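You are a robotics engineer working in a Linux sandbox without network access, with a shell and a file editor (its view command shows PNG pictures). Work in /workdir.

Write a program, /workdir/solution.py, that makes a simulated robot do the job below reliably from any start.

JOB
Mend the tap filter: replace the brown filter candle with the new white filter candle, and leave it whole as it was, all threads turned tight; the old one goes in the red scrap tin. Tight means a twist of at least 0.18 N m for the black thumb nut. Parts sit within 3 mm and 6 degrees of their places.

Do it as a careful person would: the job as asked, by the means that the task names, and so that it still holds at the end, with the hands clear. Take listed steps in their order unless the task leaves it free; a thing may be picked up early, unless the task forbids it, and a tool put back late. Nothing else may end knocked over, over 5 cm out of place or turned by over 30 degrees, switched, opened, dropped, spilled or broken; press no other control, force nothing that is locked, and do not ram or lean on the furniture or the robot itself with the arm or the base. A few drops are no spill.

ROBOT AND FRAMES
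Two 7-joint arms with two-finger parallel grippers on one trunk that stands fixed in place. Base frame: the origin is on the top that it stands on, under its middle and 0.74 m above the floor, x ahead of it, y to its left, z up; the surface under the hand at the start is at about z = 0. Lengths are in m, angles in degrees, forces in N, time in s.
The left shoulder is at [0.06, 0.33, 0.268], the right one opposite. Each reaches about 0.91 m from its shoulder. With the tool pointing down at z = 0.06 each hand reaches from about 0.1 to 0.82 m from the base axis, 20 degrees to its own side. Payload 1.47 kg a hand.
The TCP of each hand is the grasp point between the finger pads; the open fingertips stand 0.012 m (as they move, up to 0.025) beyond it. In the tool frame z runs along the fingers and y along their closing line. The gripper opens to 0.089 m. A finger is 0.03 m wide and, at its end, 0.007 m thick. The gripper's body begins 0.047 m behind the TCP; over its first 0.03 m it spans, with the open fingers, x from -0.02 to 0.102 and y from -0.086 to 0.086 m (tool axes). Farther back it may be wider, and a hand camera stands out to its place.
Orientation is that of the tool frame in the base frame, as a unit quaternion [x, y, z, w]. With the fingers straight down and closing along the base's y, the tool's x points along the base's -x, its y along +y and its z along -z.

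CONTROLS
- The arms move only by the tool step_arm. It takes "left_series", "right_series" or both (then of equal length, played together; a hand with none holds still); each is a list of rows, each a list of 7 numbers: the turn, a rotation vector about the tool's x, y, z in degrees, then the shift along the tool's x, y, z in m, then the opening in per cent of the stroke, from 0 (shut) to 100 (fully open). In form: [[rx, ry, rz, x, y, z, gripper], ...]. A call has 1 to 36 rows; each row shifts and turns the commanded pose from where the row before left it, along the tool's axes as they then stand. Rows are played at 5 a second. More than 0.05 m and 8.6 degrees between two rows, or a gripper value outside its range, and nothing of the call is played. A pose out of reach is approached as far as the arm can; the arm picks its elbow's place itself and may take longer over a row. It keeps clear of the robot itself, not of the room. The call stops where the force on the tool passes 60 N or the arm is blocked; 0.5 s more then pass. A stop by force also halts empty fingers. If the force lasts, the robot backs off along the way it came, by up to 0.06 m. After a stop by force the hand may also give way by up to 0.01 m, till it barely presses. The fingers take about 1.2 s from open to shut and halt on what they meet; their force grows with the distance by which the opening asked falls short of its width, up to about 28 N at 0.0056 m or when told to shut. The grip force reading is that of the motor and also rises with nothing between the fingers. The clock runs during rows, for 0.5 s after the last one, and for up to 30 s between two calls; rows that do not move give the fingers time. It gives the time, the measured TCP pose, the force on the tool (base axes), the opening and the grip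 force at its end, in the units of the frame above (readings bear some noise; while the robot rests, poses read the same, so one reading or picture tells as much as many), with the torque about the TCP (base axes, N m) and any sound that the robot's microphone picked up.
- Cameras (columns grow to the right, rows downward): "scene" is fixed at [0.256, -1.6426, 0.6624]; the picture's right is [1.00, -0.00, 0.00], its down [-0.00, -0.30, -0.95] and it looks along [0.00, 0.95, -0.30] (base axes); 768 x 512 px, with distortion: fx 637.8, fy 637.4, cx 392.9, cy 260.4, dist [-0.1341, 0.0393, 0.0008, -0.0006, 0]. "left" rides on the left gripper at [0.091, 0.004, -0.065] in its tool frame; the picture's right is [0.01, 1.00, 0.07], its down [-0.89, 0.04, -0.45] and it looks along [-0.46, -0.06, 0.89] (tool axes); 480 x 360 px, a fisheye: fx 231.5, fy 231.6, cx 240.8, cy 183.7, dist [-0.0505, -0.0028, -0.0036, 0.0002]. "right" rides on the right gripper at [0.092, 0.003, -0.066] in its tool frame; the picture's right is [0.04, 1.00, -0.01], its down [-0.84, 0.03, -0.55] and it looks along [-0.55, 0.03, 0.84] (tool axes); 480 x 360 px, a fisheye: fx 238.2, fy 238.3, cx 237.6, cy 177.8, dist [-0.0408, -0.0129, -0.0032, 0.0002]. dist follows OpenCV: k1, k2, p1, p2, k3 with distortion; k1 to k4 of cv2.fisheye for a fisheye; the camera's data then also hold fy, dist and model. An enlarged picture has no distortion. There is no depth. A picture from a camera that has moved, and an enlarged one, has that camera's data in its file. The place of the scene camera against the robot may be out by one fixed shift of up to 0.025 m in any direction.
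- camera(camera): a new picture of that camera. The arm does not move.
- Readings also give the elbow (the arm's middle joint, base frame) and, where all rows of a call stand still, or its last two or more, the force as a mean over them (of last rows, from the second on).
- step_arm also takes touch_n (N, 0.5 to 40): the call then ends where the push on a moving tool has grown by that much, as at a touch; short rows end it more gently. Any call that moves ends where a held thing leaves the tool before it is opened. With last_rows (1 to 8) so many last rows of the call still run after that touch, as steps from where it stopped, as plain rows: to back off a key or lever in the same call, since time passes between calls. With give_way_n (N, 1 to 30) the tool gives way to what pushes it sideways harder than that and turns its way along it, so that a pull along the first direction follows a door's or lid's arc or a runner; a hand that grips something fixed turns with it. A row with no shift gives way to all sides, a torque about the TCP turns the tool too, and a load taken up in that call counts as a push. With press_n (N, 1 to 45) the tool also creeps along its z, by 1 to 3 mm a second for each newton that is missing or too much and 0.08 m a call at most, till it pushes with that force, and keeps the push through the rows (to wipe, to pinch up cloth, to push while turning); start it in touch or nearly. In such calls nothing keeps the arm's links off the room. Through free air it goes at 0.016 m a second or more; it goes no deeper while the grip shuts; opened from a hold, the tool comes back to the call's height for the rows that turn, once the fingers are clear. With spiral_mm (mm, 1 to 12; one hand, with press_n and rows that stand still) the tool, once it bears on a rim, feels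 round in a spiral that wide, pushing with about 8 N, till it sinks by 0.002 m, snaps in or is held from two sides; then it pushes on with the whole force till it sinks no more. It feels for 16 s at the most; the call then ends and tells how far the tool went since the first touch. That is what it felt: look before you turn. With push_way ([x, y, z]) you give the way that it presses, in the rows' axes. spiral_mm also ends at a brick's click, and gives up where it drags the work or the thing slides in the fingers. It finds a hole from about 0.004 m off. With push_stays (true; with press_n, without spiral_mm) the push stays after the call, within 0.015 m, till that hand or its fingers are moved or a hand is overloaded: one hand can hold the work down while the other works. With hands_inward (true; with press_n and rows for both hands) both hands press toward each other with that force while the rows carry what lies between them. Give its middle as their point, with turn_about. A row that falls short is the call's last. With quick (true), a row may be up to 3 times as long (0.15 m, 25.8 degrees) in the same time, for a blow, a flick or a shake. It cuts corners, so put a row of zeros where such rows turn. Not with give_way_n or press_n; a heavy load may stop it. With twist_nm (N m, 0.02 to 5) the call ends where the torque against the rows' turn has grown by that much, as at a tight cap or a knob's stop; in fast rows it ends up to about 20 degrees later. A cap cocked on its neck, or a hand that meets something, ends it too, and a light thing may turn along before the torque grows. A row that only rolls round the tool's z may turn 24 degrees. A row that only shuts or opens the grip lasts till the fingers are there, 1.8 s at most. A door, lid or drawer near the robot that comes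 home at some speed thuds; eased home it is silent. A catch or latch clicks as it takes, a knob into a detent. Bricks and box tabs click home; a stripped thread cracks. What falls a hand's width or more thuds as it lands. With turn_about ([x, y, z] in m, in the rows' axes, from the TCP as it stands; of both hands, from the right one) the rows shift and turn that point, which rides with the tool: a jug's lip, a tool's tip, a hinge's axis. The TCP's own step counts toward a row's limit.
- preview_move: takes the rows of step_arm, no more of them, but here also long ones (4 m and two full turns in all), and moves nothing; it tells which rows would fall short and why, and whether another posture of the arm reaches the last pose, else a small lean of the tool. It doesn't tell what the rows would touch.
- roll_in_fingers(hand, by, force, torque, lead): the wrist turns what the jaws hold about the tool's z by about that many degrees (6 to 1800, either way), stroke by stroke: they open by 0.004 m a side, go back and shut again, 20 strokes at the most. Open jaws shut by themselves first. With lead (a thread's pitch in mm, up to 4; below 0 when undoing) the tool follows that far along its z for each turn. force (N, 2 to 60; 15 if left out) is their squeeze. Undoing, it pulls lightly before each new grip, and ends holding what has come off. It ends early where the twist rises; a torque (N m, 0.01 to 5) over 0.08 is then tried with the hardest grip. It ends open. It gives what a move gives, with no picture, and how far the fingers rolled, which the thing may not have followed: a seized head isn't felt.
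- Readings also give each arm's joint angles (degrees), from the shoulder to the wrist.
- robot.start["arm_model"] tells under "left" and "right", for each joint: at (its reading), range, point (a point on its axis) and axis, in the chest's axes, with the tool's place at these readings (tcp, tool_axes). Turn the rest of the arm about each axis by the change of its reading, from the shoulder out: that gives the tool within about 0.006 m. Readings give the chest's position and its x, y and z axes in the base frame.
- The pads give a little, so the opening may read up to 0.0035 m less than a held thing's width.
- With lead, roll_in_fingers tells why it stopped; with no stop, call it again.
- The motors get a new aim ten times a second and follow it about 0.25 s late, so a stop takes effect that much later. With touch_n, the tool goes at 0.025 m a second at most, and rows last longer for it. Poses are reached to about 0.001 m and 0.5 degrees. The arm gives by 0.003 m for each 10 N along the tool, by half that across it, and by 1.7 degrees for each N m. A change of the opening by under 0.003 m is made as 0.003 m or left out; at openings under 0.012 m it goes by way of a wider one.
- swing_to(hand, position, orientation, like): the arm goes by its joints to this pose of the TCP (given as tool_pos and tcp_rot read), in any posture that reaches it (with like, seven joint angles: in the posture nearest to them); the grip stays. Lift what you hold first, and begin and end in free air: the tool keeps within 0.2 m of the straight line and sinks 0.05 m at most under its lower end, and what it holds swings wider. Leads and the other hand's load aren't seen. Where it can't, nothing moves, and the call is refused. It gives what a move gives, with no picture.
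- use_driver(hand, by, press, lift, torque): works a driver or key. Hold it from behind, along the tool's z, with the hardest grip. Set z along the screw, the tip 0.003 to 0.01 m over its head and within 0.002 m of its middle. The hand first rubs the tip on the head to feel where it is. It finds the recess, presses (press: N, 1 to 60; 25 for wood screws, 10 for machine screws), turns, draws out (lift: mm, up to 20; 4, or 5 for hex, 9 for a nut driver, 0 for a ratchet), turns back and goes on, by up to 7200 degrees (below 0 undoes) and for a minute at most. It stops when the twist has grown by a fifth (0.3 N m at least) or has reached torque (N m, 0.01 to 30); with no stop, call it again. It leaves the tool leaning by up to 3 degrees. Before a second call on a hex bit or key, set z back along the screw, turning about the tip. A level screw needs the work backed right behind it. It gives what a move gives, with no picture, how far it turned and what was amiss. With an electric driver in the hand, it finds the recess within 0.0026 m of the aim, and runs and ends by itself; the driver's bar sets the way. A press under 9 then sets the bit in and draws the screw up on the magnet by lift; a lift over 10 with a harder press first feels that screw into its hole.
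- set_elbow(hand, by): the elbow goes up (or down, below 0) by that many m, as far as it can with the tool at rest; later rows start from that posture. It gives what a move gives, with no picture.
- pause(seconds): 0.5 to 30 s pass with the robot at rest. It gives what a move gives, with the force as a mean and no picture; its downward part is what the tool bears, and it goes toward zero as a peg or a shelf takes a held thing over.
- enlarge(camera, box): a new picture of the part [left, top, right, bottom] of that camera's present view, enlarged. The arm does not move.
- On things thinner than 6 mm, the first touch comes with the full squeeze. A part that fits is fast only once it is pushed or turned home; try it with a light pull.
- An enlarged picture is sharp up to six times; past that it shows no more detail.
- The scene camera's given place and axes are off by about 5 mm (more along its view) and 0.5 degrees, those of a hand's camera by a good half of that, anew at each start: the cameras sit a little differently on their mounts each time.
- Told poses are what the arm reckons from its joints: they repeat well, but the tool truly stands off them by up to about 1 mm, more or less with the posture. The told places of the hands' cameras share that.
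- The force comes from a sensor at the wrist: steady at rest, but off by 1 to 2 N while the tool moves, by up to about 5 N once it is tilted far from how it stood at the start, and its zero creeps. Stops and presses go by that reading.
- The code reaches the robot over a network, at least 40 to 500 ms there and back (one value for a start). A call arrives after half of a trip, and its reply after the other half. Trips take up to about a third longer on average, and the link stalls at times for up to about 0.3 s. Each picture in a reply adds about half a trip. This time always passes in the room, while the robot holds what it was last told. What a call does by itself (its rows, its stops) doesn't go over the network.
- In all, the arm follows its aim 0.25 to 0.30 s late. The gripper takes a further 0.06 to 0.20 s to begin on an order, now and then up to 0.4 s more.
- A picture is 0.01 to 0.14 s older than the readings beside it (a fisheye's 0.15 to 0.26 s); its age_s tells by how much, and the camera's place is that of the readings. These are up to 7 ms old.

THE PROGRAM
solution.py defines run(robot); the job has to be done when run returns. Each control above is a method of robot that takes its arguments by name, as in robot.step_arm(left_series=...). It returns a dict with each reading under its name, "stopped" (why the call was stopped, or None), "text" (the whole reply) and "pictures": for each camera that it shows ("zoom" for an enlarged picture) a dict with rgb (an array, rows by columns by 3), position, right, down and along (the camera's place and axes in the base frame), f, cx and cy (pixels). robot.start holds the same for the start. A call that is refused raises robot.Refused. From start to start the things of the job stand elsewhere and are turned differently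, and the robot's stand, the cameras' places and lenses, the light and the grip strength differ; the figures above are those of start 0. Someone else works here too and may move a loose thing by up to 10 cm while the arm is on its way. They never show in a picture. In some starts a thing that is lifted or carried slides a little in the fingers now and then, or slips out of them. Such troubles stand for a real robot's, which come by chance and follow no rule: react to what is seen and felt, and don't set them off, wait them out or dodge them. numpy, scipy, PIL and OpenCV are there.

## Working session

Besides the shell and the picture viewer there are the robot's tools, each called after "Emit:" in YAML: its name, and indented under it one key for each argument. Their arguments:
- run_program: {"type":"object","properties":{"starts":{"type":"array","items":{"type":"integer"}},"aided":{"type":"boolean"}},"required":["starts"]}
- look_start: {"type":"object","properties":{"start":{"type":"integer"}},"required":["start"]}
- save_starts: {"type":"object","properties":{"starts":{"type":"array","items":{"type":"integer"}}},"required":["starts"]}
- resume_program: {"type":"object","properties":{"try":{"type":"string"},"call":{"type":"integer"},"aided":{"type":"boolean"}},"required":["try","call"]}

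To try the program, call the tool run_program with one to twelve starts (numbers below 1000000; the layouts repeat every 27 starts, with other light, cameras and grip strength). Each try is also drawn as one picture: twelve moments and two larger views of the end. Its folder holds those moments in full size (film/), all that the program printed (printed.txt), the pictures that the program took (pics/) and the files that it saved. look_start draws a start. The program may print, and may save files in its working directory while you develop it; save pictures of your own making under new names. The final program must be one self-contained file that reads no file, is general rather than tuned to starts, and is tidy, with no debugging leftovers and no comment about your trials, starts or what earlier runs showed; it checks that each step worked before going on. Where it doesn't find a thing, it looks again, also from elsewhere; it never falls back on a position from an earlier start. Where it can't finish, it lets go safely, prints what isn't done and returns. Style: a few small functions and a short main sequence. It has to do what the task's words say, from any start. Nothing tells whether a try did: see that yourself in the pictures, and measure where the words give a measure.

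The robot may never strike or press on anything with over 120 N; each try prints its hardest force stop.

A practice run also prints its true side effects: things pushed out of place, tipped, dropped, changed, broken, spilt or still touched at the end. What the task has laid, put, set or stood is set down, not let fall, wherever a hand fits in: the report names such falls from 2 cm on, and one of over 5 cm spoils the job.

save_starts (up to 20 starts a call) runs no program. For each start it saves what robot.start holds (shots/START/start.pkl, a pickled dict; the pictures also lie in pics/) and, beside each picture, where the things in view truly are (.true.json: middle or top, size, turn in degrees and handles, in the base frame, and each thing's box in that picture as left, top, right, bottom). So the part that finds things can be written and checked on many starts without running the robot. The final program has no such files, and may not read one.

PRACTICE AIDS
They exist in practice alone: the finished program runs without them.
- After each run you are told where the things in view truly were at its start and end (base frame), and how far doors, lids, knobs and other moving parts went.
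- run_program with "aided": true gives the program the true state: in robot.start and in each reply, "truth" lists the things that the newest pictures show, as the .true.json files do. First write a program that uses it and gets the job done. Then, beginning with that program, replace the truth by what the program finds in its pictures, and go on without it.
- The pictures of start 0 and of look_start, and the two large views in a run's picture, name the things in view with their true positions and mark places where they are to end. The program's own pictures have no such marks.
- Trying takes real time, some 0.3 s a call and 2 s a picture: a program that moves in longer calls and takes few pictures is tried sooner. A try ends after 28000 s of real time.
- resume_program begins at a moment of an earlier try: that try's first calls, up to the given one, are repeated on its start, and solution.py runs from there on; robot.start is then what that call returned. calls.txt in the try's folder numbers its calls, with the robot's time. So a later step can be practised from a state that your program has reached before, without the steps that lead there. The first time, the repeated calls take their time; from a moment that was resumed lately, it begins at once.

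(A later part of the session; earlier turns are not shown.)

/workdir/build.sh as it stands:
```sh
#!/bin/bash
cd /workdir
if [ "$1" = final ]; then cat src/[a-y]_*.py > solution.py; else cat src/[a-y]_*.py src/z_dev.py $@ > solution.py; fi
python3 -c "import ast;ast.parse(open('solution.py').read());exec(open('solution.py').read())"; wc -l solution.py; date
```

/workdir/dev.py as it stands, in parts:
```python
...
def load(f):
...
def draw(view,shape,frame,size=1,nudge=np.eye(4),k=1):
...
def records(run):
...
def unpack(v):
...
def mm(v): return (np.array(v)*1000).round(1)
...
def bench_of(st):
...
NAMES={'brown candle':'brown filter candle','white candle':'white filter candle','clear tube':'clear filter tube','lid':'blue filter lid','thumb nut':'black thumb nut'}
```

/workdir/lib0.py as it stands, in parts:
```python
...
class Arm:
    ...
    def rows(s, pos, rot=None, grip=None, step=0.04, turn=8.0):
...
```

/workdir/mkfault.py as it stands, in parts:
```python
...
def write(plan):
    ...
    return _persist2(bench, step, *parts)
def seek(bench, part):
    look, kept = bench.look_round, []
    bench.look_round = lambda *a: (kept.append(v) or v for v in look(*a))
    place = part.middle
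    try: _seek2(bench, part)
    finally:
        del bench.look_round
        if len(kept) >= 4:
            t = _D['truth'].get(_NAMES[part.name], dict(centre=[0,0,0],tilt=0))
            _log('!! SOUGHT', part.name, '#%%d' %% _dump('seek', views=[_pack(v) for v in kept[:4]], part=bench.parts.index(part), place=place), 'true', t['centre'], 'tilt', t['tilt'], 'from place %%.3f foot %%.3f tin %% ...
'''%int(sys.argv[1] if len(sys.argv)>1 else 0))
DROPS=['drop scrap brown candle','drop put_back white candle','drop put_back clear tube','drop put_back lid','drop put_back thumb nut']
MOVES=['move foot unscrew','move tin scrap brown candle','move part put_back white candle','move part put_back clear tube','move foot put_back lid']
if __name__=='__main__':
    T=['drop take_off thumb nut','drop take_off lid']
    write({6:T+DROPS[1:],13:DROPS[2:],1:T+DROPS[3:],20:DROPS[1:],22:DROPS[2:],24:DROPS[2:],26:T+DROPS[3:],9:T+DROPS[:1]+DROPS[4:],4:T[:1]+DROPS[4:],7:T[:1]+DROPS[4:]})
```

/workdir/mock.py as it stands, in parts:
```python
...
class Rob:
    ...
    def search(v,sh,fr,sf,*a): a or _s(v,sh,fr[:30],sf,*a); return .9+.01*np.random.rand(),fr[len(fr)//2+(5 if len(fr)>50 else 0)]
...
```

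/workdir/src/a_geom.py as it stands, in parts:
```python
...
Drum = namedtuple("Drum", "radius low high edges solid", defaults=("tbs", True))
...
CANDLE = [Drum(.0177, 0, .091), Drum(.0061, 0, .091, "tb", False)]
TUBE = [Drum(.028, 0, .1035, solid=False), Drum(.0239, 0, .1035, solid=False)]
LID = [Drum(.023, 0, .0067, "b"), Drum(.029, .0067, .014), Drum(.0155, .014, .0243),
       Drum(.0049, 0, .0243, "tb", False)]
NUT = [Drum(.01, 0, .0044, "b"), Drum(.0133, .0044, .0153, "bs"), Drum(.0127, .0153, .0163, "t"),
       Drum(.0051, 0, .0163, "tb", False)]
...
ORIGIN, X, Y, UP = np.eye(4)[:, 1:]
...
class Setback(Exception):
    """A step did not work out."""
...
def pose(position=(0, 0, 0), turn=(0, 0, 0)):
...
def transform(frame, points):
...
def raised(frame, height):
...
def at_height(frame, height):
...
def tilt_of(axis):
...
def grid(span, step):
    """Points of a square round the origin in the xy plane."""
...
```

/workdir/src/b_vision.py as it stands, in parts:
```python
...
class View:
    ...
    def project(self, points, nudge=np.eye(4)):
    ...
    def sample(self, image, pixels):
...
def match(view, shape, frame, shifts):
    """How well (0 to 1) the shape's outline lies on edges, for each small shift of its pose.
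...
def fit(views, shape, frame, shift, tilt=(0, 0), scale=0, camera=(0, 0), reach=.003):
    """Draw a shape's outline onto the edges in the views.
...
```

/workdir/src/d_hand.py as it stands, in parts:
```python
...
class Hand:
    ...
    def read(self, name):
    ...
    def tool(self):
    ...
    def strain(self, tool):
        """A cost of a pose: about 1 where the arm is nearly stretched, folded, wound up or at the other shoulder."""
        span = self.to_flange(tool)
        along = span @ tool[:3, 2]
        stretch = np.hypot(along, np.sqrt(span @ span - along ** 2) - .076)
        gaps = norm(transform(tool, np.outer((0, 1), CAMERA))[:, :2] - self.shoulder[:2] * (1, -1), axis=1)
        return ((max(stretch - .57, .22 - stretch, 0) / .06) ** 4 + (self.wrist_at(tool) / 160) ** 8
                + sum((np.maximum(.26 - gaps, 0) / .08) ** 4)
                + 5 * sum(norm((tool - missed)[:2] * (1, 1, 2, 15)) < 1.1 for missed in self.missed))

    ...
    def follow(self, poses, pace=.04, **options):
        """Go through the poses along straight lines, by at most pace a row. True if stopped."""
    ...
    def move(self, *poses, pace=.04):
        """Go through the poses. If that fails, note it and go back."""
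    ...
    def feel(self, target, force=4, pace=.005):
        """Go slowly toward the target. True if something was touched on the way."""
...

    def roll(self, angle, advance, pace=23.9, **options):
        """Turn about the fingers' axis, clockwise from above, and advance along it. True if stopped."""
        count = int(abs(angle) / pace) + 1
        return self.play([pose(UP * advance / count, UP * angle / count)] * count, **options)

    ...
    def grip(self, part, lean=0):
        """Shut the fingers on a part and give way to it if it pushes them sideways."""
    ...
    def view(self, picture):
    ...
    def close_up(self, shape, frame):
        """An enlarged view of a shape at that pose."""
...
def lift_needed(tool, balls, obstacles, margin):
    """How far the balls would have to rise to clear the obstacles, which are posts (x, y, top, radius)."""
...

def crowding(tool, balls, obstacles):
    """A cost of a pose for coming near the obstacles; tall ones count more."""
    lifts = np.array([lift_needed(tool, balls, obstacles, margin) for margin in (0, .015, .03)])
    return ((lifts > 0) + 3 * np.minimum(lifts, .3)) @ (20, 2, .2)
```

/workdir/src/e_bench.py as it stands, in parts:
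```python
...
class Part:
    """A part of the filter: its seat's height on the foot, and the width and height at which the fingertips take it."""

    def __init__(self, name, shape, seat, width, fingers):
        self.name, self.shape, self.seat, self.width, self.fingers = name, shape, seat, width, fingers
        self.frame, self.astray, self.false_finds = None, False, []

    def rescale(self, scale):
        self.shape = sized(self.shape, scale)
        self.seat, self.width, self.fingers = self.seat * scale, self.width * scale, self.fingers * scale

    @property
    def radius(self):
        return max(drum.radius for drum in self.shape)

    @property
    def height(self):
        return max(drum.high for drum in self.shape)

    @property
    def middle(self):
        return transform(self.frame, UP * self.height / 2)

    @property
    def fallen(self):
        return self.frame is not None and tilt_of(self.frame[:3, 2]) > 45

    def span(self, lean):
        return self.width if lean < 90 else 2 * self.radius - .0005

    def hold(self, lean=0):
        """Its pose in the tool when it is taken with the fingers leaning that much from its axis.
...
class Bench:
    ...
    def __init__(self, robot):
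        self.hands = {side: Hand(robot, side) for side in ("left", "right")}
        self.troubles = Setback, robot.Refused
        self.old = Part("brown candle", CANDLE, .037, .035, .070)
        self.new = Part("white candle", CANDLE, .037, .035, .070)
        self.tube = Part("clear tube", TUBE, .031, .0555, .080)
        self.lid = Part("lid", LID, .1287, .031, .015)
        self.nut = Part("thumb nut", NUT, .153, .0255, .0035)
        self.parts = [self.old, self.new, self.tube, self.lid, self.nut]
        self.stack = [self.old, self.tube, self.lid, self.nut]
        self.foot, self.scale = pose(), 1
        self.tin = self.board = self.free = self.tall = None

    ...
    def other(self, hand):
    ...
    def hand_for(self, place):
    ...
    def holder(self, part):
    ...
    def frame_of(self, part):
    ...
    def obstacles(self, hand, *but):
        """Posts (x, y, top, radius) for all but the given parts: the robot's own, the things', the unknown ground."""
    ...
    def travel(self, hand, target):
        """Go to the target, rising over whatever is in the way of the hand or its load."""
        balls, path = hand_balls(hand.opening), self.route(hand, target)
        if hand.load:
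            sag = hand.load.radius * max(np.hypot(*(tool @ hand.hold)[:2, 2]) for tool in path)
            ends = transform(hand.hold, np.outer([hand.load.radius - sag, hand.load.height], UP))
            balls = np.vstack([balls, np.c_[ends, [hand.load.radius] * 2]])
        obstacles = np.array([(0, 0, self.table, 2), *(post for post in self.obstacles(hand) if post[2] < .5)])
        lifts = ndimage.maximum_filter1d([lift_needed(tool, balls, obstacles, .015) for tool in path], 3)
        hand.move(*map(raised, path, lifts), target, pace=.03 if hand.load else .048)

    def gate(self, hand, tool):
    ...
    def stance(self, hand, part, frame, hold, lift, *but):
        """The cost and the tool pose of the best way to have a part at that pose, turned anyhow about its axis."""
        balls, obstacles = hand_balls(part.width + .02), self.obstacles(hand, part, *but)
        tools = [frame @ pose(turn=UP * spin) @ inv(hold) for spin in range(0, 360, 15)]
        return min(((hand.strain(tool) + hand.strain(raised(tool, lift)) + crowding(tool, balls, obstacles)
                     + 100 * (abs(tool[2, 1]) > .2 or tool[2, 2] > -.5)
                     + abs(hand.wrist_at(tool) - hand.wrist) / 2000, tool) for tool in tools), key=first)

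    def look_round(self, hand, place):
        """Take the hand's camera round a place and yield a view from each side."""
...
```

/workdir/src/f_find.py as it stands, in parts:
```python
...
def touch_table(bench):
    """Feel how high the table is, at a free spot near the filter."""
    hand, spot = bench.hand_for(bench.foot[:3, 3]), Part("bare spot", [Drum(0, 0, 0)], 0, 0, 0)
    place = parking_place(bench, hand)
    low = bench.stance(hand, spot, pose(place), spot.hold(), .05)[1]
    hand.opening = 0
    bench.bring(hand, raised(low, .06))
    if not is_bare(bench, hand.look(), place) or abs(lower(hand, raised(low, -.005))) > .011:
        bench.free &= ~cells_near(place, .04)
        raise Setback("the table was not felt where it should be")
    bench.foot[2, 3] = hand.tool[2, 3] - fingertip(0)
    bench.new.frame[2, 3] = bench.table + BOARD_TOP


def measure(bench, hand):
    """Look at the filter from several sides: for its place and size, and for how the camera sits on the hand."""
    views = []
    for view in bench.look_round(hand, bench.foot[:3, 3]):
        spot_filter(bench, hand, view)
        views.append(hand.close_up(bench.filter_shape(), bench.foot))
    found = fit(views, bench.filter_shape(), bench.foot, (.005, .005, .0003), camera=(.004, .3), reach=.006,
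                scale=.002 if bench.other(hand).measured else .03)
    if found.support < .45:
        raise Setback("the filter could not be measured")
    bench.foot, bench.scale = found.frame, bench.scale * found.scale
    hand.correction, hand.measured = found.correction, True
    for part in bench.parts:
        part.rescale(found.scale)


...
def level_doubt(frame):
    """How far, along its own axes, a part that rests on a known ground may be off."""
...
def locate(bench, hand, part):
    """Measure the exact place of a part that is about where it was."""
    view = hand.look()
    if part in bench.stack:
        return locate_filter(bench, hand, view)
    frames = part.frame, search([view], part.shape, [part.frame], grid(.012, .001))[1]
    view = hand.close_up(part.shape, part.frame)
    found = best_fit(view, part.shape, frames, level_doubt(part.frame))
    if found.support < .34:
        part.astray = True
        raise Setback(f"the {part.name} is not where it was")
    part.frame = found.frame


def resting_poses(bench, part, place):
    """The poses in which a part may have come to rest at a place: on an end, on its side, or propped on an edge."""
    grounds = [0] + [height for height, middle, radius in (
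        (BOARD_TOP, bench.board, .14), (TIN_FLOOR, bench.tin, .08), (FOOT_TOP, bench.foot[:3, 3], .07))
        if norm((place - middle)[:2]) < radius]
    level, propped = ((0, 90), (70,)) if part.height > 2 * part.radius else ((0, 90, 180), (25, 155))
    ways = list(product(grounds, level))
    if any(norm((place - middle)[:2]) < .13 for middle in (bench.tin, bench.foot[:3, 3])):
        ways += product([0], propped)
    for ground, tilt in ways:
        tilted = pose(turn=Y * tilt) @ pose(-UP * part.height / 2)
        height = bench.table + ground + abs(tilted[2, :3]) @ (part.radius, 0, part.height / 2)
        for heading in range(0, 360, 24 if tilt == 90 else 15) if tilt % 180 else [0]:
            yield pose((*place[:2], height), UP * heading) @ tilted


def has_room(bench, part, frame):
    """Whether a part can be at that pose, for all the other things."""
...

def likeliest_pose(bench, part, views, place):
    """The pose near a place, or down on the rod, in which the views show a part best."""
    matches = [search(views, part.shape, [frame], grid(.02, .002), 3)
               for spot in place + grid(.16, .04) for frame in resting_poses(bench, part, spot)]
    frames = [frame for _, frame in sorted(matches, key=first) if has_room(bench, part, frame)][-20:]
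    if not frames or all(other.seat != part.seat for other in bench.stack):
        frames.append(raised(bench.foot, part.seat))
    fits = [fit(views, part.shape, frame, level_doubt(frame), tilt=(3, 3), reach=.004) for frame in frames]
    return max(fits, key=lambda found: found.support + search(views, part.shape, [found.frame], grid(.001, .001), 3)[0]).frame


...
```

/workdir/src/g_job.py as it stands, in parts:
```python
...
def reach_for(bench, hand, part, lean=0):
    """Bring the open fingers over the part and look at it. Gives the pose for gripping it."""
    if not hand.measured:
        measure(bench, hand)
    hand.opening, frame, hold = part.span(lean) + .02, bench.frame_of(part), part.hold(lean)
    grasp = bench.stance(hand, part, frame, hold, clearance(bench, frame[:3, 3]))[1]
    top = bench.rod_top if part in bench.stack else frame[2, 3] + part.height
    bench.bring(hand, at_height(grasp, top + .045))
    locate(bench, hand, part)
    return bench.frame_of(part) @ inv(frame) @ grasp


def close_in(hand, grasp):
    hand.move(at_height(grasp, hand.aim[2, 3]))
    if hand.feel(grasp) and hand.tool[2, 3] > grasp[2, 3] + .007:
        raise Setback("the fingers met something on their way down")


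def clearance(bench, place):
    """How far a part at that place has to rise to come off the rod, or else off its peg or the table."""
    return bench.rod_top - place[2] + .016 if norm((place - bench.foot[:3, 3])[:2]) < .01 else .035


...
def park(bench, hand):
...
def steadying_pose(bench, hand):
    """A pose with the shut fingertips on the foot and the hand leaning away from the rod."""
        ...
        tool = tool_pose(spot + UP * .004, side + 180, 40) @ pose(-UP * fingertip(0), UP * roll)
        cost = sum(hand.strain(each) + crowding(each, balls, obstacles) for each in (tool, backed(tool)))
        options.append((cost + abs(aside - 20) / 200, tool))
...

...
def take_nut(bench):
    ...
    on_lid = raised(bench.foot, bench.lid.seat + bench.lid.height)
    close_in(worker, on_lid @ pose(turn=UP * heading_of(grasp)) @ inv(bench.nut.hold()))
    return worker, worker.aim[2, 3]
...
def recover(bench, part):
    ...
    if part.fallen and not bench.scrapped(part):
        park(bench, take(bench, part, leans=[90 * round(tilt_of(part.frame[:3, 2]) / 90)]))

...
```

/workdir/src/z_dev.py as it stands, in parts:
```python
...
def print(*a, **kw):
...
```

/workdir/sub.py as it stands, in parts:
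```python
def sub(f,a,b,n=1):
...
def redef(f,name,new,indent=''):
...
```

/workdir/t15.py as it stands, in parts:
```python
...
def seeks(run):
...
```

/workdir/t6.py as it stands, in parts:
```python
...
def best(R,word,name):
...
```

View /workdir/v/a.png

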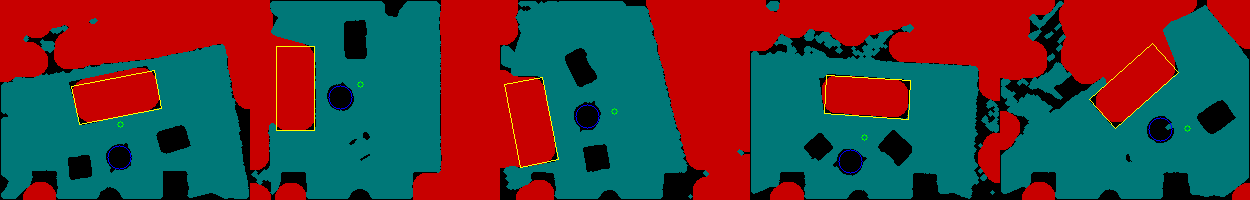

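```bash
cd /workdir && cat > t22.py <<'E'
from dev import *
import os
C={}
for run in sorted(os.listdir('runs')):
    if not run.startswith(('010','011')): continue
    for r in records(run):
        if r['kind']=='search' and (r['ctx'] or '').startswith('locate ') and len(r['views'])==1:
            name=' '.join(r['ctx'].split()[3:]); 
            if r['result'][0]<.5: continue
            v=unpack(r['views'][0]); sh=[Drum(*d) for d in r['shape']]
            h=max(d.high for d in sh); rad=max(d.radius for d in sh)
            px=v.project(transform(r['result'][1],grid(rad*.6,rad*.3)+UP*h/2))
            C.setdefault(name,[]).append(np.median(v.sample(v.picture['rgb'],px[None])[0],axis=0))
for k,c in C.items():
    c=np.array(c); L=np.log(c+10); m=np.median(L,axis=0); d=norm(L-m,axis=1)
    print(k,len(c),(np.exp(m)-10).round(),'dist med %.2f max %.2f'%(np.median(d),d.max()),c[d.argmax()])
from t15 import seeks
seen=set()
for run in sorted(os.listdir('runs')):
    if not run.startswith(('011','012')): continue
    for r,b,p,views,T in seeks(run):
        k=(run,p.name,tuple(np.round(T['centre'],2)))
        if k in seen or p is b.tube: continue
        seen.add(k)
        print(run[2:],p.name[:5],np.median([np.median(v.sample(v.picture['rgb'],v.project(grid(p.radius*.6,p.radius*.3)+T['centre'])[None])[0],axis=0) for v in views],axis=0).astype(int).tolist(),end='; ')
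E
python3 t22.py | sed 's/_start/./g'
```

```text
brown candle 26 [100.  50.  20.] dist med 0.43 max 2.24 [179. 172. 185.]
white candle 29 [209. 195. 184.] dist med 0.16 max 1.94 [74. 61. 42.]
lid 44 [ 53.  87. 149.] dist med 0.29 max 1.18 [ 11.  54. 128.]
thumb nut 16 [23. 21. 22.] dist med 1.11 max 1.76 [2. 2. 1.]
clear tube 24 [105.  60.  39.] dist med 0.41 max 0.99 [167. 136.  72.]
1.13 brown [112, 109, 102]; 1.13 white [224, 232, 213]; 1.19 brown [202, 105, 47]; 1.19 white [253, 223, 157]; 1.19 lid [124, 97, 81]; 1.19 thumb [217, 133, 97]; 1.20 white [227, 226, 234]; 1.20 lid [52, 93, 171]; 1.20 lid [64, 111, 190]; 1.22 white [242, 255, 252]; 1.26 lid [61, 114, 181]; 1.3 white [232, 225, 207]; 1.6 brown [100, 88, 81]; 1.6 white [241, 248, 254]; 1.8 white [220, 207, 210]; 1.9 lid [128, 108, 103]; 1.9 lid [79, 108, 176]; 1.9 lid [81, 113, 181]; 2.1 thumb [5, 3, 3]; 2.1 lid [98, 117, 189]; 2.1 lid [93, 148, 205]; 2.1 lid [94, 134, 212]; 2.1 thumb [35, 38, 39]; 2.13 lid [31, 54, 90]; 2.13 thumb [149, 117, 97]; 2.20 white [242, 241, 247]; 2.24 lid [61, 117, 209]; 2.24 thumb [32, 26, 28]; 2.24 thumb [36, 34, 35]; 2.26 thumb [13, 11, 10]; 2.4 thumb [39, 37, 36]; 2.4 thumb [18, 15, 14]; 2.6 thumb [27, 27, 30]; 2.6 lid [88, 79, 82]; 2.6 white [223, 232, 241]; 2.6 lid [132, 97, 84]; 2.6 lid [32, 63, 118]; 2.6 thumb [31, 33, 39]; 2.7 thumb [21, 18, 18]; 2.7 thumb [14, 14, 12]; 2.9 thumb [21, 19, 19]; 
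```

```bash
cd /workdir && cp -r src src_012 && cat sub.py && cat > e4.py <<'E'
from sub import *
redef('src/f_find.py','likeliest_pose','''def likeness(part, views, frame):
    """What speaks for a part being at that pose, besides its outline: its colour, and that it stands upright."""
    points = transform(frame, UP * part.height / 2) + grid(.6, .3) * part.radius
    colour = np.median([view.sample(view.picture["rgb"], view.project(points[None])) for view in views], axis=(0, 1, 2))
    return .05 * (frame[2, 2] > .98) - (norm(colour - part.colour) / 500 if part.colour else 0)


def likeliest_pose(bench, part, spots, views, close_ups):
    """The fit of the pose, near the spots or down on the rod, in which the pictures show a part best."""
    matches = [search(views, part.shape, [frame], grid(.02, .002), 3)
               for spot in spots for frame in resting_poses(bench, part, spot)]
    matches = [(score + likeness(part, views, frame), frame) for score, frame in matches if has_room(bench, part, frame)]
    frames = [frame for _, frame in sorted(matches, key=first)[-20:]]
    if not frames or all(other.seat != part.seat for other in bench.stack):
        frames.append(raised(bench.foot, part.seat))
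    fits = [fit(close_ups, part.shape, frame, level_doubt(frame), tilt=(3, 3), reach=.004) for frame in frames]
    return max(fits, key=lambda found: found.support + likeness(part, views, found.frame)
               + search(views, part.shape, [found.frame], grid(.001, .001), 3)[0])
''')
sub('src/e_bench.py','''    def __init__(self, name, shape, seat, width, fingers):
        self.name, self.shape, self.seat, self.width, self.fingers = name, shape, seat, width, fingers
''','''    def __init__(self, name, shape, colour, seat, width, fingers):
        self.name, self.shape, self.colour = name, shape, colour
        self.seat, self.width, self.fingers = seat, width, fingers
''')
sub('src/e_bench.py','"brown candle", CANDLE,','"brown candle", CANDLE, (120, 60, 25),')
sub('src/e_bench.py','"white candle", CANDLE,','"white candle", CANDLE, (220, 215, 210),')
sub('src/e_bench.py','"clear tube", TUBE,','"clear tube", TUBE, None,')
sub('src/e_bench.py','"lid", LID,','"lid", LID, (60, 100, 165),')
sub('src/e_bench.py','"thumb nut", NUT,','"thumb nut", NUT, (20, 20, 20),')
E
python3 e4.py; cat > t23.py <<'E'
from dev import *
import os
def cases():
    seen={}
    for run in sorted(os.listdir('runs')):
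        if not run.startswith(('012','013','014')): continue
        R=records(run); st=None; last=None
        for r in R:
            if r['kind']=='state': st=r['state']
            if r['kind']=='fit' and len(r['views'])==4: last=r
            if r['kind']=='seek':
                name=st['parts'][r['part']]['name']; T=r['truth'][NAMES[name]]
                k=(run,name,tuple(np.round(T['centre'],2)))
                seen[k]=seen.get(k,0)+1
                if seen[k]>(3 if name=='thumb nut' or name=='clear tube' else 1): continue
                yield run,r,st,last,T
if __name__=='__main__':
    pickle.dump(list(cases()),open('v/cases.pkl','wb'))
E
python3 t23.py; cat > t24.py <<'E'
from dev import *
from multiprocessing import Pool
C=pickle.load(open('v/cases.pkl','rb'))
def one(i):
    run,r,st,last,T=C[i]
    b=bench_of(st); p=b.parts[r['part']]; p.frame=pose(r['place']-UP*p.height/2)
    if p in b.stack: b.stack.remove(p)
    views=[unpack(v) for v in r['views']]; cl=[unpack(v) for v in last['views']]
    mid=lambda f:transform(f,UP*p.height/2)
    s=f"{run[9:]:>2} #{r['n']} {p.name[:5]} t{T['tilt']}"
    m=mid(last['frame'])
    if sys.argv[1]=='1':
        f=likeliest_pose(b,p,r['place']+grid(.16,.04),views,views)
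        s+=f" 1: {norm(mid(f.frame)-T['centre'])*1000:.0f}mm t{tilt_of(f.frame[:3,2]):.0f} (was {norm(m-T['centre'])*1000:.0f})"
    else:
        f=likeliest_pose(b,p,[m],views,cl)
        s+=f" 2: {norm(mid(f.frame)-T['centre'])*1000:.0f}mm t{tilt_of(f.frame[:3,2]):.0f} s{f.support:.2f}"
    return s
with Pool(2) as P:
    out=P.map(one,[i for i in range(len(C)) if len(sys.argv)<3 or sys.argv[2] in C[i][2]['parts'][C[i][1]['part']]['name']])
print(' | '.join(out))
E
export OMP_NUM_THREADS=1 OPENBLAS_NUM_THREADS=1; time python3 t24.py 1; time python3 t24.py 2
```

```text
def sub(f,a,b,n=1):
    s=open(f).read(); assert s.count(a)==n,(f,a,s.count(a)); open(f,'w').write(s.replace(a,b))
def redef(f,name,new,indent=''):
    import re
    s=open(f).read()
    m=re.search(r'^%sdef %s\(.*?(?=\n\n%s\S|\n\n\n\S|\n*\Z)'%(indent,name,indent or '\n'),s,re.S|re.M); assert m,name
    open(f,'w').write(s[:m.start()]+new.strip('\n')+s[m.end():])
Still running in the background as job /tmp/bash_jobs.1000/7ccc043eca54 (pid 5254).
```

```bash
cd /tmp/bash_jobs.1000/7ccc043eca54; tail -n +8 stdout; cat stderr | grep real
```

```text
 1 #63 thumb t0 1: 4mm t0 (was 4) |  1 #108 thumb t0 1: 8mm t24 (was 122) |  1 #153 thumb t0 1: 0mm t1 (was 207) |  1 #259 lid t0 1: 3mm t0 (was 3) |  1 #374 lid t180 1: 1mm t179 (was 1) |  1 #422 lid t180 1: 5mm t179 (was 5) |  1 #500 thumb t0 1: 1mm t0 (was 1) | 13 #127 clear t0 1: 1mm t0 (was 1) | 13 #187 lid t180 1: 446mm t92 (was 446) | 13 #400 thumb t0 1: 255mm t89 (was 113) | 13 #445 thumb t0 1: 196mm t87 (was 196) | 13 #490 thumb t0 1: 194mm t90 (was 190) | 20 #119 white t90 1: 2mm t92 (was 2) | 22 #127 clear t90 1: 2mm t91 (was 2) | 22 #175 clear t90 1: 1mm t91 (was 1) | 22 #223 clear t90 1: 1mm t90 (was 1) | 24 #132 clear t90 1: 2mm t90 (was 2) | 24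 #180 clear t90 1: 2mm t90 (was 2) | 24 #228 clear t90 1: 2mm t90 (was 2) | 24 #498 lid t0 1: 2mm t1 (was 2) | 24 #559 thumb t90 1: 4mm t179 (was 4) | 24 #607 thumb t90 1: 5mm t0 (was 3) | 24 #672 thumb t0 1: 1mm t0 (was 1) | 26 #63 thumb t90 1: 5mm t1 (was 4) | 26 #111 thumb t90 1: 1mm t90 (was 1) | 26 #159 thumb t90 1: 1mm t91 (was 1) |  4 #63 thumb t0 1: 1mm t1 (was 1) |  4 #201 thumb t90 1: 1mm t92 (was 2) |  6 #63 thumb t0 1: 1mm t1 (was 1) |  6 #121 lid t0 1: 182mm t179 (was 182) |  6 #232 white t90 1: 1mm t92 (was 1) |  6 #310 clear t90 1: 3mm t89 (was 1) |  6 #388 lid t0 1: 50mm t1 (was 50) |  6 #436 lid t0 1: 1mm t1 (was 1) |  6 #497 thumb t0 1: 1mm t0 (was 1) |  6 #545 thumb t0 1: 1mm t1 (was 1) |  6 #593 thumb t0 1: 1mm t0 (was 1) |  7 #63 thumb t0 1: 5mm t25 (was 5) |  7 #108 thumb t0 1: 1mm t0 (was 148) |  7 #153 thumb t0 1: 5mm t25 (was 89) |  7 #336 thumb t0 1: 6mm t24 (was 5) |  7 #381 thumb t0 1: 1mm t0 (was 179) |  9 #63 thumb t90 1: 5mm t179 (was 72) |  9 #111 thumb t90 1: 2mm t26 (was 150) |  9 #156 thumb t90 1: 1mm t92 (was 73)
 1 #63 thumb t0 2: 4mm t1 s0.23 |  1 #108 thumb t0 2: 123mm t95 s0.13 |  1 #153 thumb t0 2: 204mm t82 s0.49 |  1 #259 lid t0 2: 3mm t0 s0.37 |  1 #374 lid t180 2: 1mm t180 s0.80 |  1 #422 lid t180 2: 4mm t179 s0.45 |  1 #500 thumb t0 2: 1mm t2 s0.84 | 13 #127 clear t0 2: 1mm t0 s0.56 | 13 #187 lid t180 2: 447mm t92 s0.22 | 13 #400 thumb t0 2: 116mm t83 s0.32 | 13 #445 thumb t0 2: 195mm t86 s0.28 | 13 #490 thumb t0 2: 205mm t94 s0.35 | 20 #119 white t90 2: 1mm t91 s0.91 | 22 #127 clear t90 2: 1mm t90 s0.65 | 22 #175 clear t90 2: 2mm t90 s0.68 | 22 #223 clear t90 2: 2mm t91 s0.62 | 24 #132 clear t90 2: 1mm t90 s0.56 | 24 #180 clear t90 2: 2mm t90 s0.62 | 24 #228 clear t90 2: 1mm t90 s0.60 | 24 #498 lid t0 2: 2mm t0 s0.90 | 24 #559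 thumb t90 2: 5mm t1 s0.43 | 24 #607 thumb t90 2: 2mm t156 s0.49 | 24 #672 thumb t0 2: 1mm t1 s0.88 | 26 #63 thumb t90 2: 4mm t2 s0.37 | 26 #111 thumb t90 2: 0mm t90 s0.68 | 26 #159 thumb t90 2: 0mm t90 s0.65 |  4 #63 thumb t0 2: 0mm t0 s0.83 |  4 #201 thumb t90 2: 1mm t91 s0.71 |  6 #63 thumb t0 2: 1mm t1 s0.81 |  6 #121 lid t0 2: 182mm t179 s0.72 |  6 #232 white t90 2: 1mm t90 s0.95 |  6 #310 clear t90 2: 1mm t90 s0.66 |  6 #388 lid t0 2: 51mm t1 s0.86 |  6 #436 lid t0 2: 1mm t1 s0.86 |  6 #497 thumb t0 2: 1mm t1 s0.86 |  6 #545 thumb t0 2: 1mm t2 s0.88 |  6 #593 thumb t0 2: 1mm t2 s0.88 |  7 #63 thumb t0 2: 3mm t1 s0.34 |  7 #108 thumb t0 2: 145mm t100 s0.35 |  7 #153 thumb t0 2: 91mm t90 s0.15 |  7 #336 thumb t0 2: 3mm t2 s0.35 |  7 #381 thumb t0 2: 178mm t96 s0.34 |  9 #63 thumb t90 2: 76mm t86 s0.34 |  9 #111 thumb t90 2: 130mm t90 s0.28 |  9 #156 thumb t90 2: 73mm t87 s0.38
real	10m15.463s
real	0m53.731s
```

```bash
cd /workdir && cat > t25.py <<'E'
from dev import *
C=pickle.load(open('v/cases.pkl','rb')); rows=[]
for run,r,st,last,T in C:
    if (run[9:],r['n']) not in (('7',63),('1',259),('24',559),('26',63)): continue
    b=bench_of(st); p=b.parts[r['part']]; cl=[unpack(v) for v in last['views']]
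    fs=[fit(cl,p.shape,pose(T['centre'],UP*h)@pose(turn=Y*T['tilt'])@pose(-UP*p.height/2),(.002,.002,.002),tilt=(3,3),reach=.002) for h in range(0,360,15 if T['tilt'] else 360)]
    f=max(fs,key=lambda f:f.support); print(run,r['n'],'%.2f'%f.support,mm(transform(f.frame,UP*p.height/2)-T['centre']),'z over table',mm(transform(f.frame,UP*p.height/2)[2]-b.table),[round(fit([v],p.shape,f.frame,(.002,.002,.002)).support,2) for v in cl],mm((inv(cl[0].told)@cl[0].camera)[:3,3]))
    rows.append(np.hstack([cv2.resize(draw(v,p.shape,f.frame),(250,250)) for v in cl]))
cv2.imwrite('v/a.png',np.vstack(rows))
E
python3 t25.py
```

```text
012_start1 259 0.26 [0.9 0.7 0.6] z over table 11.5 [np.float64(0.92), np.float64(0.95), np.float64(0.87), np.float64(0.92)] [ 0. -0.  0.]
012_start24 559 0.78 [-0.5  0.  -1.3] z over table 10.8 [np.float64(0.71), np.float64(0.86), np.float64(0.74), np.float64(0.85)] [ 2.  -0.1  2.3]
012_start26 63 0.74 [-0.1  0.  -0.7] z over table 10.6 [np.float64(0.81), np.float64(0.8), np.float64(0.68), np.float64(0.7)] [-1.3 -1.9  0.2]
012_start7 63 0.35 [-0. -1.  4.] z over table 12.6 [np.float64(0.73), np.float64(0.87), np.float64(0.94), np.float64(0.88)] [ 0. -0.  0.]
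```

View /workdir/v/a.png

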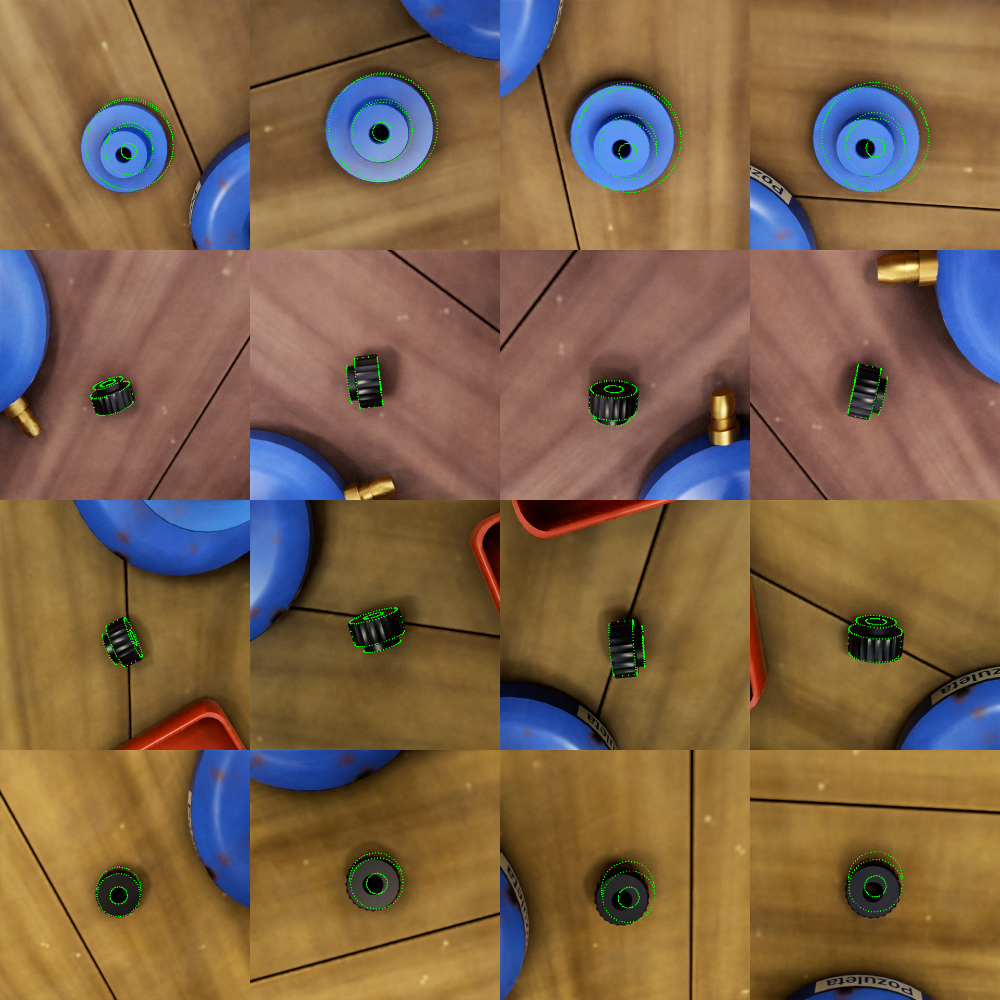

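```bash
cd /workdir && sed -i 's/sorted(matches, key=first)\[-20:\]/sorted(matches, key=first)[-60:]/' src/f_find.py && export OMP_NUM_THREADS=1 OPENBLAS_NUM_THREADS=1; python3 t24.py 2 thumb | tr '|' '\n' | grep 't90 2'; sed -i 's/tilt=(3, 3), reach=.004/tilt=(6, 6), reach=.004/' src/f_find.py;  python3 t24.py 2 | tr '|' '\n' | grep -E 't90 2|lid'; cat mock.py | head -60
```

```text
 24 #559 thumb t90 2: 1mm t91 s0.73 
 24 #607 thumb t90 2: 1mm t91 s0.73 
 26 #63 thumb t90 2: 0mm t90 s0.71 
 26 #111 thumb t90 2: 0mm t90 s0.68 
 26 #159 thumb t90 2: 0mm t90 s0.65 
  4 #201 thumb t90 2: 1mm t91 s0.71 
  9 #63 thumb t90 2: 76mm t86 s0.34 
  9 #111 thumb t90 2: 130mm t90 s0.28 
  9 #156 thumb t90 2: 73mm t87 s0.38
  1 #259 lid t0 2: 3mm t1 s0.37 
  1 #374 lid t180 2: 1mm t180 s0.80 
  1 #422 lid t180 2: 4mm t179 s0.45 
 13 #187 lid t180 2: 447mm t92 s0.22 
 20 #119 white t90 2: 1mm t91 s0.91 
 22 #127 clear t90 2: 1mm t90 s0.65 
 22 #175 clear t90 2: 2mm t90 s0.68 
 22 #223 clear t90 2: 2mm t90 s0.62 
 24 #132 clear t90 2: 1mm t90 s0.56 
 24 #180 clear t90 2: 2mm t90 s0.62 
 24 #228 clear t90 2: 1mm t90 s0.60 
 24 #498 lid t0 2: 2mm t0 s0.91 
 24 #559 thumb t90 2: 1mm t90 s0.71 
 24 #607 thumb t90 2: 1mm t91 s0.69 
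 26 #63 thumb t90 2: 0mm t90 s0.71 
 26 #111 thumb t90 2: 0mm t90 s0.69 
 26 #159 thumb t90 2: 0mm t90 s0.68 
  4 #201 thumb t90 2: 1mm t91 s0.72 
  6 #121 lid t0 2: 182mm t179 s0.73 
  6 #232 white t90 2: 1mm t90 s0.96 
  6 #310 clear t90 2: 1mm t90 s0.66 
  6 #388 lid t0 2: 51mm t1 s0.86 
  6 #436 lid t0 2: 1mm t1 s0.86 
  9 #63 thumb t90 2: 75mm t86 s0.35 
  9 #111 thumb t90 2: 129mm t89 s0.31 
  9 #156 thumb t90 2: 87mm t81 s0.43
"""dry run of solution.py: catches Python errors only"""
import sys,os,pickle,time
import dev
R=dev.records('008_start1'); sv=[dev.unpack(v) for v in R[0]['views']]
zoom=[dev.unpack(r['views'][0]) for r in R if r['kind']=='fit'][0].picture
start=pickle.load(open('shots/1/start.pkl','rb'))
src=open('solution.py').read(); os.makedirs('/tmp/m',exist_ok=True); os.chdir('/tmp/m'); os.system('rm -f log.txt data.pkl')
exec(compile(src,'/workdir/solution.py','exec'))
class Rob:
    class Refused(Exception): pass
    def __init__(s): s.start=start; s.r={k:v for k,v in start.items() if k!='pictures'}; s.r['text']=''; s.n=0
    def put(s,k,T): s.r[k+'_tool_pos']=T[:3,3].round(4).tolist(); s.r[k+'_tcp_rot']=Rotation.from_matrix(T[:3,:3]).as_quat().tolist()
    def step_arm(s,**kw):
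        k='left' if 'left_series' in kw else 'right'; T=pose(s.r[k+'_tool_pos'],Rotation.from_quat(s.r[k+'_tcp_rot']).as_rotvec(degrees=True))
        for r in kw[k+'_series']:
            assert norm(r[3:6])<=.05 and (norm(r[:3])<=8.6 or (norm(r[:2])==0 and abs(r[2])<=24)),r
            T=T@pose(r[3:6],r[:3])
        names=[f.name for f in __import__('traceback').extract_stack()]
        s.r['stopped']='x'*20 if 'twist_nm' in kw else None
        if 'lower' in names and 'touch_n' in kw and norm(r[3:6])<.0021: T=raised(T,.014); s.r['stopped']='x'*20
        s.put(k,T); s.r[k+'_grip_width']=r[6]*.00089+.011; s.n+=1
        if 'travel' in names and 'hover' in names and s.n%3==0: s.r[k+'_grip_width']=0
        return dict(s.r)
    def swing_to(s,hand,position,orientation,like): s.r[hand+'_tool_pos']=position; s.r[hand+'_tcp_rot']=orientation; s.r[hand+'_joint angles']=like; return dict(s.r)
    def pause(s,seconds): return dict(s.r)
    def camera(s,camera): return dict(s.r,pictures={camera:sv[1].picture})
    def enlarge(s,camera,box): return dict(s.r,pictures={'zoom':zoom})
_rs,_s,_f=read_survey,search,fit
def read_survey(b,v):
    global search
    r=_rs(b,sv)
    def search(v,sh,fr,sf,*a): a or _s(v,sh,fr[:30],sf,*a); return .9+.01*np.random.rand(),fr[len(fr)//2+(5 if len(fr)>50 else 0)]
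    return r
def fit(v,sh,fr,*a,**k): _f(v,sh,fr,*a,**k); return Fit(fr,1,np.eye(4),.9)
run(Rob())
```

```bash
cd /workdir && cat > e4.py <<'E'
from sub import *
F,H,B,J='src/f_find.py','src/d_hand.py','src/e_bench.py','src/g_job.py'
sub(F,'Part("bare spot", [Drum(0, 0, 0)], 0, 0, 0)','Part("bare spot", [Drum(0, 0, 0)], None, 0, 0, 0)')
sub(F,'''    return max(fits, key=lambda found: found.support + likeness(part, views, found.frame)
               + search(views, part.shape, [found.frame], grid(.001, .001), 3)[0])''','''    rated = [(found.support + likeness(part, views, found.frame), found.frame) for found in fits]
    return max(rated, key=lambda each: each[0] + search(views, part.shape, each[1:], grid(.001, .001), 3)[0])''')
sub(F,'"""The fit of the pose, near the spots or down on the rod, in which the pictures show a part best."""','"""The score and the pose, near the spots or down on the rod, in which the pictures show a part best."""')
sub(F,'tilt=(6, 6), reach=.004','tilt=(4, 4), reach=.004')
redef(F,'seek','''def seek(bench, part):
    """Look round for a part that has fallen or been moved, then see from close by which way up it is."""
    place = transform(pose(part.middle, UP * 137 * len(part.false_finds)), X * .12 * bool(part.false_finds))
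    hand = bench.hand_for(place)
    measure(bench, hand)
    views = list(bench.look_round(hand, place))
    frame = likeliest_pose(bench, part, place + grid(.16, .04), views, views)[1]
    middle = transform(frame, UP * part.height / 2)
    pairs = [(view, hand.close_up(part.shape, frame)) for view in bench.look_round(hand, middle)]
    score, frame = likeliest_pose(bench, part, [middle], *zip(*pairs))
    if score < .38:
        part.false_finds.append(middle)
        raise Setback(f"the {part.name} was not found")
    part.frame = min(part.alike(frame), key=lambda each: norm((each - part.frame)[:2, 3]))
    part.astray, part.false_finds = False, []
    if norm((part.middle - bench.foot[:3, 3])[:2]) < .008 and not part.fallen:
        bench.stack.append(part)
    elif tilt_of(part.frame[:3, 2]) < 5:
        part.frame = pose(part.frame[:3, 3])
''')
sub(F,'''on the hand."""
    views = []
''','''on the hand."""
    if hand.measured:
        return
    views = []
''')
sub(F,'''    if found.support < .34:
        part.astray = True''','''    if found.support < (.22 if part.fallen else .34):
        part.astray = True''')
sub(F,'if part.height > 2 * part.radius else','if part.long else')
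sub(B,'''    def span(self, lean):''','''    @property
    def long(self):
        return self.height > 2 * self.radius

    def alike(self, frame):
        """That pose and, for a long part that lies, the same from its other end."""
        lies = self.long and tilt_of(frame[:3, 2]) > 45
        return [frame, frame @ pose(UP * self.height, Y * 180)] if lies else [frame]

    def span(self, lean):''')
sub(B,'''        lifts = ndimage.maximum_filter1d([lift_needed(tool, balls, obstacles, .015) for tool in path], 3)
        hand.move(*map(raised, path, lifts), target, pace=.03 if hand.load else .048)
''','''        lifts = ndimage.maximum_filter1d([lifts_needed(tool, balls, obstacles, .015).max() for tool in path], 3)
        hand.move(*map(raised, path, lifts), pace=.03 if hand.load else .048)
        if lifts[-1]:
            hand.descend(target)
''')
sub(B,'''                     + 100 * (abs(tool[2, 1]) > .2 or tool[2, 2] > -.5)
''','''                     + 8 * abs(tool[2, 1]) + 1000 * (abs(tool[2, 1]) > .3 or tool[2, 2] > -.5)
''')
redef(H,'lift_needed','''def lifts_needed(tool, balls, obstacles, margin):
    """How far each ball would have to rise to clear the obstacles, which are posts (x, y, top, radius)."""
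    centres = transform(tool, balls[:, :3])
    gaps = norm(centres[:, None, :2] - obstacles[:, :2], axis=2) - balls[:, 3:] - obstacles[:, 3]
    return ((gaps < margin) * (obstacles[:, 2] + margin - centres[:, 2:] + balls[:, 3:])).max(axis=1, initial=0)
''')
redef(H,'crowding','''def crowding(tool, balls, obstacles):
    """A cost of a pose for coming near the obstacles; tall ones count more."""
    lifts = np.array([lifts_needed(tool, balls, obstacles, margin) for margin in (0, .015, .03)])
    touching, close, near = (lifts > 0) + 3 * np.minimum(lifts, .3)
    return 15 * touching.max() + 5 * touching.sum() + 2 * close.max() + .2 * near.max()
''')
sub(H,'+ 5 * sum(norm((tool - missed)','+ 20 * sum(norm((tool - missed)')
sub(H,'''    def roll(self''','''    def descend(self, target):
        """Go over the target and feel the way down to it. If that fails, note it and go up again."""
        above = at_height(target, self.aim[2, 3])
        self.move(above)
        self.feel(target)
        if self.tool[2, 3] > target[2, 3] + .007:
            self.missed.append(target)
            self.follow([above], .012)
            raise Setback(f"the {self.name} met something on its way down")

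    def roll(self''')
s=open(J).read()
a=s.index('def close_in'); b=s.index('def clearance'); s=s[:a]+s[b:]
s=s.replace('close_in(hand, grasp)','hand.descend(grasp)').replace('close_in(worker, ','worker.descend(')
s=s.replace('''    if not hand.measured:
        measure(bench, hand)
''','''    measure(bench, hand)
''')
open(J,'w').write(s)
redef(J,'take','''def choose_hold(bench, part, goal, leans):
    """The hand, the lean of its fingers and the part's pose that suit both its place and its goal."""
    options = []
    for hand, lean, (doubt, frame) in product(bench.hands.values(), leans, enumerate(part.alike(bench.frame_of(part)))):
        cost = bench.stance(hand, part, frame, part.hold(lean), clearance(bench, frame[:3, 3]))[0]
        if goal is not None:
            cost += bench.stance(hand, part, pose(goal), part.hold(lean), clearance(bench, goal) + .01, "rod")[0]
        options.append((cost + 3 * doubt + abs(lean) / 60 + .2 * hand.resting - .2 * hand.measured, hand, lean, frame))
    return min(options, key=first)[1:]


def take(bench, part, goal=None, leans=(0,)):
    """Pick up a part. Gives the hand that has it."""
    if bench.holder(part):
        return bench.holder(part)
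    hand, lean, part.frame = choose_hold(bench, part, goal, leans)
    grasp = reach_for(bench, hand, part, lean)
    part.astray, hand.opening = True, part.span(lean) + .012
    hand.descend(grasp)
    hand.grip(part, lean)
    hand.load, hand.hold = part, part.hold(lean)
    lift = clearance(bench, bench.frame_of(part)[:3, 3])
    if part in bench.stack:
        bench.stack.remove(part)
    hand.move(raised(hand.aim, .003), raised(hand.aim, lift), pace=.012)
    return hand
''')
sub(J,'''        park(bench, take(bench, part, leans=[90 * round(tilt_of(part.frame[:3, 2]) / 90)]))''','''        leans = (45, 90) if part.long else [90 * round(tilt_of(part.frame[:3, 2]) / 90)]
        park(bench, take(bench, part, leans=leans))''')
E
python3 e4.py && ./build.sh && time python3 mock.py 2>&1 | sort | uniq -c | sort -rn | head; grep -A12 CRASH /tmp/m/log.txt | tail; diff <(sed -n '/^def recover/,/^def take_off/p' src_011/g_job.py) /dev/null; cat mkfault.py | head -24 | cut -c1-250
```

```text
1353 solution.py
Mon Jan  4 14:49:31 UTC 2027
     10 Setback: the brown candle left the fingers.
      2 Setback: the clear tube left the fingers.
      1 Not done: tighten
      1 Not done: scrap brown candle
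      1 Not done: put back white candle
      1 Not done: put back thumb nut
      1 Not done: put back lid
      1 Not done: put back clear tube
1,11d0
< def recover(bench, part):
<     """Find a part if it has gone astray, and stand it up if it has fallen over."""
<     if part in bench.loose() and part.astray:
<         seek(bench, part)
<     if part in bench.loose() and tilt_of(part.frame[:3, 2]) > 45 and not bench.scrapped(part):
<         take(bench, part, parking_place(bench, bench.hand_for(part.middle)), [45])
<     if bench.holder(part) and tilt_of(part.frame[:3, 2]) > 45:
<         park(bench, bench.holder(part))
< 
< 
< def take_off(bench, part):
import pickle,sys
def write(plan):
    keys={tuple(round(x,2) for x in pickle.load(open(f'shots/{s}/start.pkl','rb'))['left_tool_pos']):(s,v) for s,v in plan.items()}
    open('src/zz_fault.py','w').write('_PLAN = %r\n'%keys+'''
_run2, _persist2, _seek2 = run, persist, seek
def run(robot):
    s, _D['faults'] = _PLAN.get(tuple(round(x, 2) for x in robot.start['left_tool_pos']), (0, []))
    _D['rng'] = np.random.default_rng(s + %d); _log('PLAN', _D['faults'])
    class R:
        def __getattr__(self, n): return getattr(robot, n)
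        def step_arm(self, **kw):
            k = 'left' if 'left_series' in kw else 'right'; rows = kw[k + '_series']; h = _D['bench'].hands[k]
            tag = h.load and 'drop %%s %%s' %% (_D['step'], h.load.name)
            names = [f.name for f in _tb.extract_stack()]
            if tag in _D['faults'] and 'hover' in names and 'travel' in names and len(rows) > 4:
                _D['faults'].remove(tag); n = int(_D['rng'].integers(2, len(rows) - 2))
                rows = [r[:6] + [min(100, r[6] + 35) if i >= n else r[6]] for i, r in enumerate(rows[:n + 3])]
                rep = dict(robot.step_arm(**{k + '_series': rows})); _log('!! INJECT', tag, rep[k + '_tool_pos'])
                rep[k + '_grip_width'] = h.opening; rep['stopped'] = 'injected drop........'
                return rep
            return robot.step_arm(**kw)
    _run2(R())
def persist(bench, step, *parts):
    _D['bench'], _D['step'] = bench, step.__name__
real	2m1.001s
user	1m59.927s
sys	0m0.689s
```

```bash
cd /workdir && python3 - <<'E'
import glob,re
for f in sorted(glob.glob('runs/*/log.txt')):
    L=open(f).read().split('\n'); step=''
    for i,l in enumerate(L):
        if l.startswith('## '): step=l[3:].split(' c')[0]
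        if 'left the fingers' in l and not any('INJECT' in x for x in L[i-3:i]):
            c=[x for x in L[i-3:i] if re.match(r'\s+c\d',x)]
            m=re.search(r'step_ (\d+).*?(\[[^\]]*\])',c[-1]) if c else None
            print(f[5:-8],step,'|',l[16:28],m and m.groups())
        if re.search('is not where it was',l) and 'PLAN' not in L[0]: print(f[5:-8],step,'MOVED?',l[12:40])
E
sed -n '24,60p' mkfault.py | tail -8 | cut -c1-400
```

```text
008_start1 take_off lid | id left the  ('8', '[0.1704, -0.0592, 0.0565]')
008_start1 put_back MOVED? he clear tube is not where i
008_start1 put_back lid MOVED? he lid is not where it was
009_start1 put_back lid MOVED? the lid is not where it was.
009_start12 scrap brown MOVED? the brown candle is not wher
009_start12 put_back lid MOVED? the lid is not where it was.
009_start12 put_back lid | lid left the ('4', '[0.3208, -0.0577, 0.0714]')
009_start12 put_back lid | lid left the ('13', '[0.3353, 0.0013, 0.1884]')
009_start15 take_off lid | lid left the ('6', '[0.3408, -0.3398, 0.2165]')
009_start15 put_back lid | lid left the ('22', '[0.3703, -0.2053, 0.2191]')
010_start11 take_off | clear tube l ('14', '[0.2531, -0.0503, 0.2097]')
010_start11 put_back MOVED? the clear tube is not where 
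010_start9 put_back | clear tube l ('13', '[0.3156, -0.1911, 0.251]')
010_start9 put_back | clear tube l ('13', '[0.3153, -0.1677, 0.295]')
010_start9 put_back MOVED? the clear tube is not where 
012_start1 put_back lid | lid left the ('4', '[0.1775, 0.1167, 0.0608]')
            t = _D['truth'].get(_NAMES[part.name], dict(centre=[0,0,0],tilt=0))
            _log('!! SOUGHT', part.name, '#%%d' %% _dump('seek', views=[_pack(v) for v in kept[:4]], part=bench.parts.index(part), place=place), 'true', t['centre'], 'tilt', t['tilt'], 'from place %%.3f foot %%.3f tin %%.3f' %% tuple(norm((np.array(t['centre']) - x)[:2]) for x in (place, bench.foot[:3, 3], bench.tin)))
'''%int(sys.argv[1] if len(sys.argv)>1 else 0))
DROPS=['drop scrap brown candle','drop put_back white candle','drop put_back clear tube','drop put_back lid','drop put_back thumb nut']
MOVES=['move foot unscrew','move tin scrap brown candle','move part put_back white candle','move part put_back clear tube','move foot put_back lid']
if __name__=='__main__':
    T=['drop take_off thumb nut','drop take_off lid']
    write({6:T+DROPS[1:],13:DROPS[2:],1:T+DROPS[3:],20:DROPS[1:],22:DROPS[2:],24:DROPS[2:],26:T+DROPS[3:],9:T+DROPS[:1]+DROPS[4:],4:T[:1]+DROPS[4:],7:T[:1]+DROPS[4:]})
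```

```bash
cd /workdir && python3 - <<'E'
s=open('mkfault.py').read()
s=s[:s.index("    T=['drop take_off thumb nut'")]+'''    N,L,C='drop take_off thumb nut','drop take_off lid','drop take_off clear tube'
    b,w,c,l,n=DROPS
    write({20:[w,c,l],22:[C,c,l],24:[c,l,n],26:[N,C,c],9:[N,L,b],7:[N,w],2:[C,w,c],5:[L,C,c,l],10:[L,b,w,l],17:[C,c,'move part put_back thumb nut'],18:[L,w,c,l],23:[C,b,c,n]})
'''
open('mkfault.py','w').write(s)
E
python3 mkfault.py 0 && ./build.sh src/zz_fault.py
```

```text
1393 solution.py
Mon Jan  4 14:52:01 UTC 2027
```

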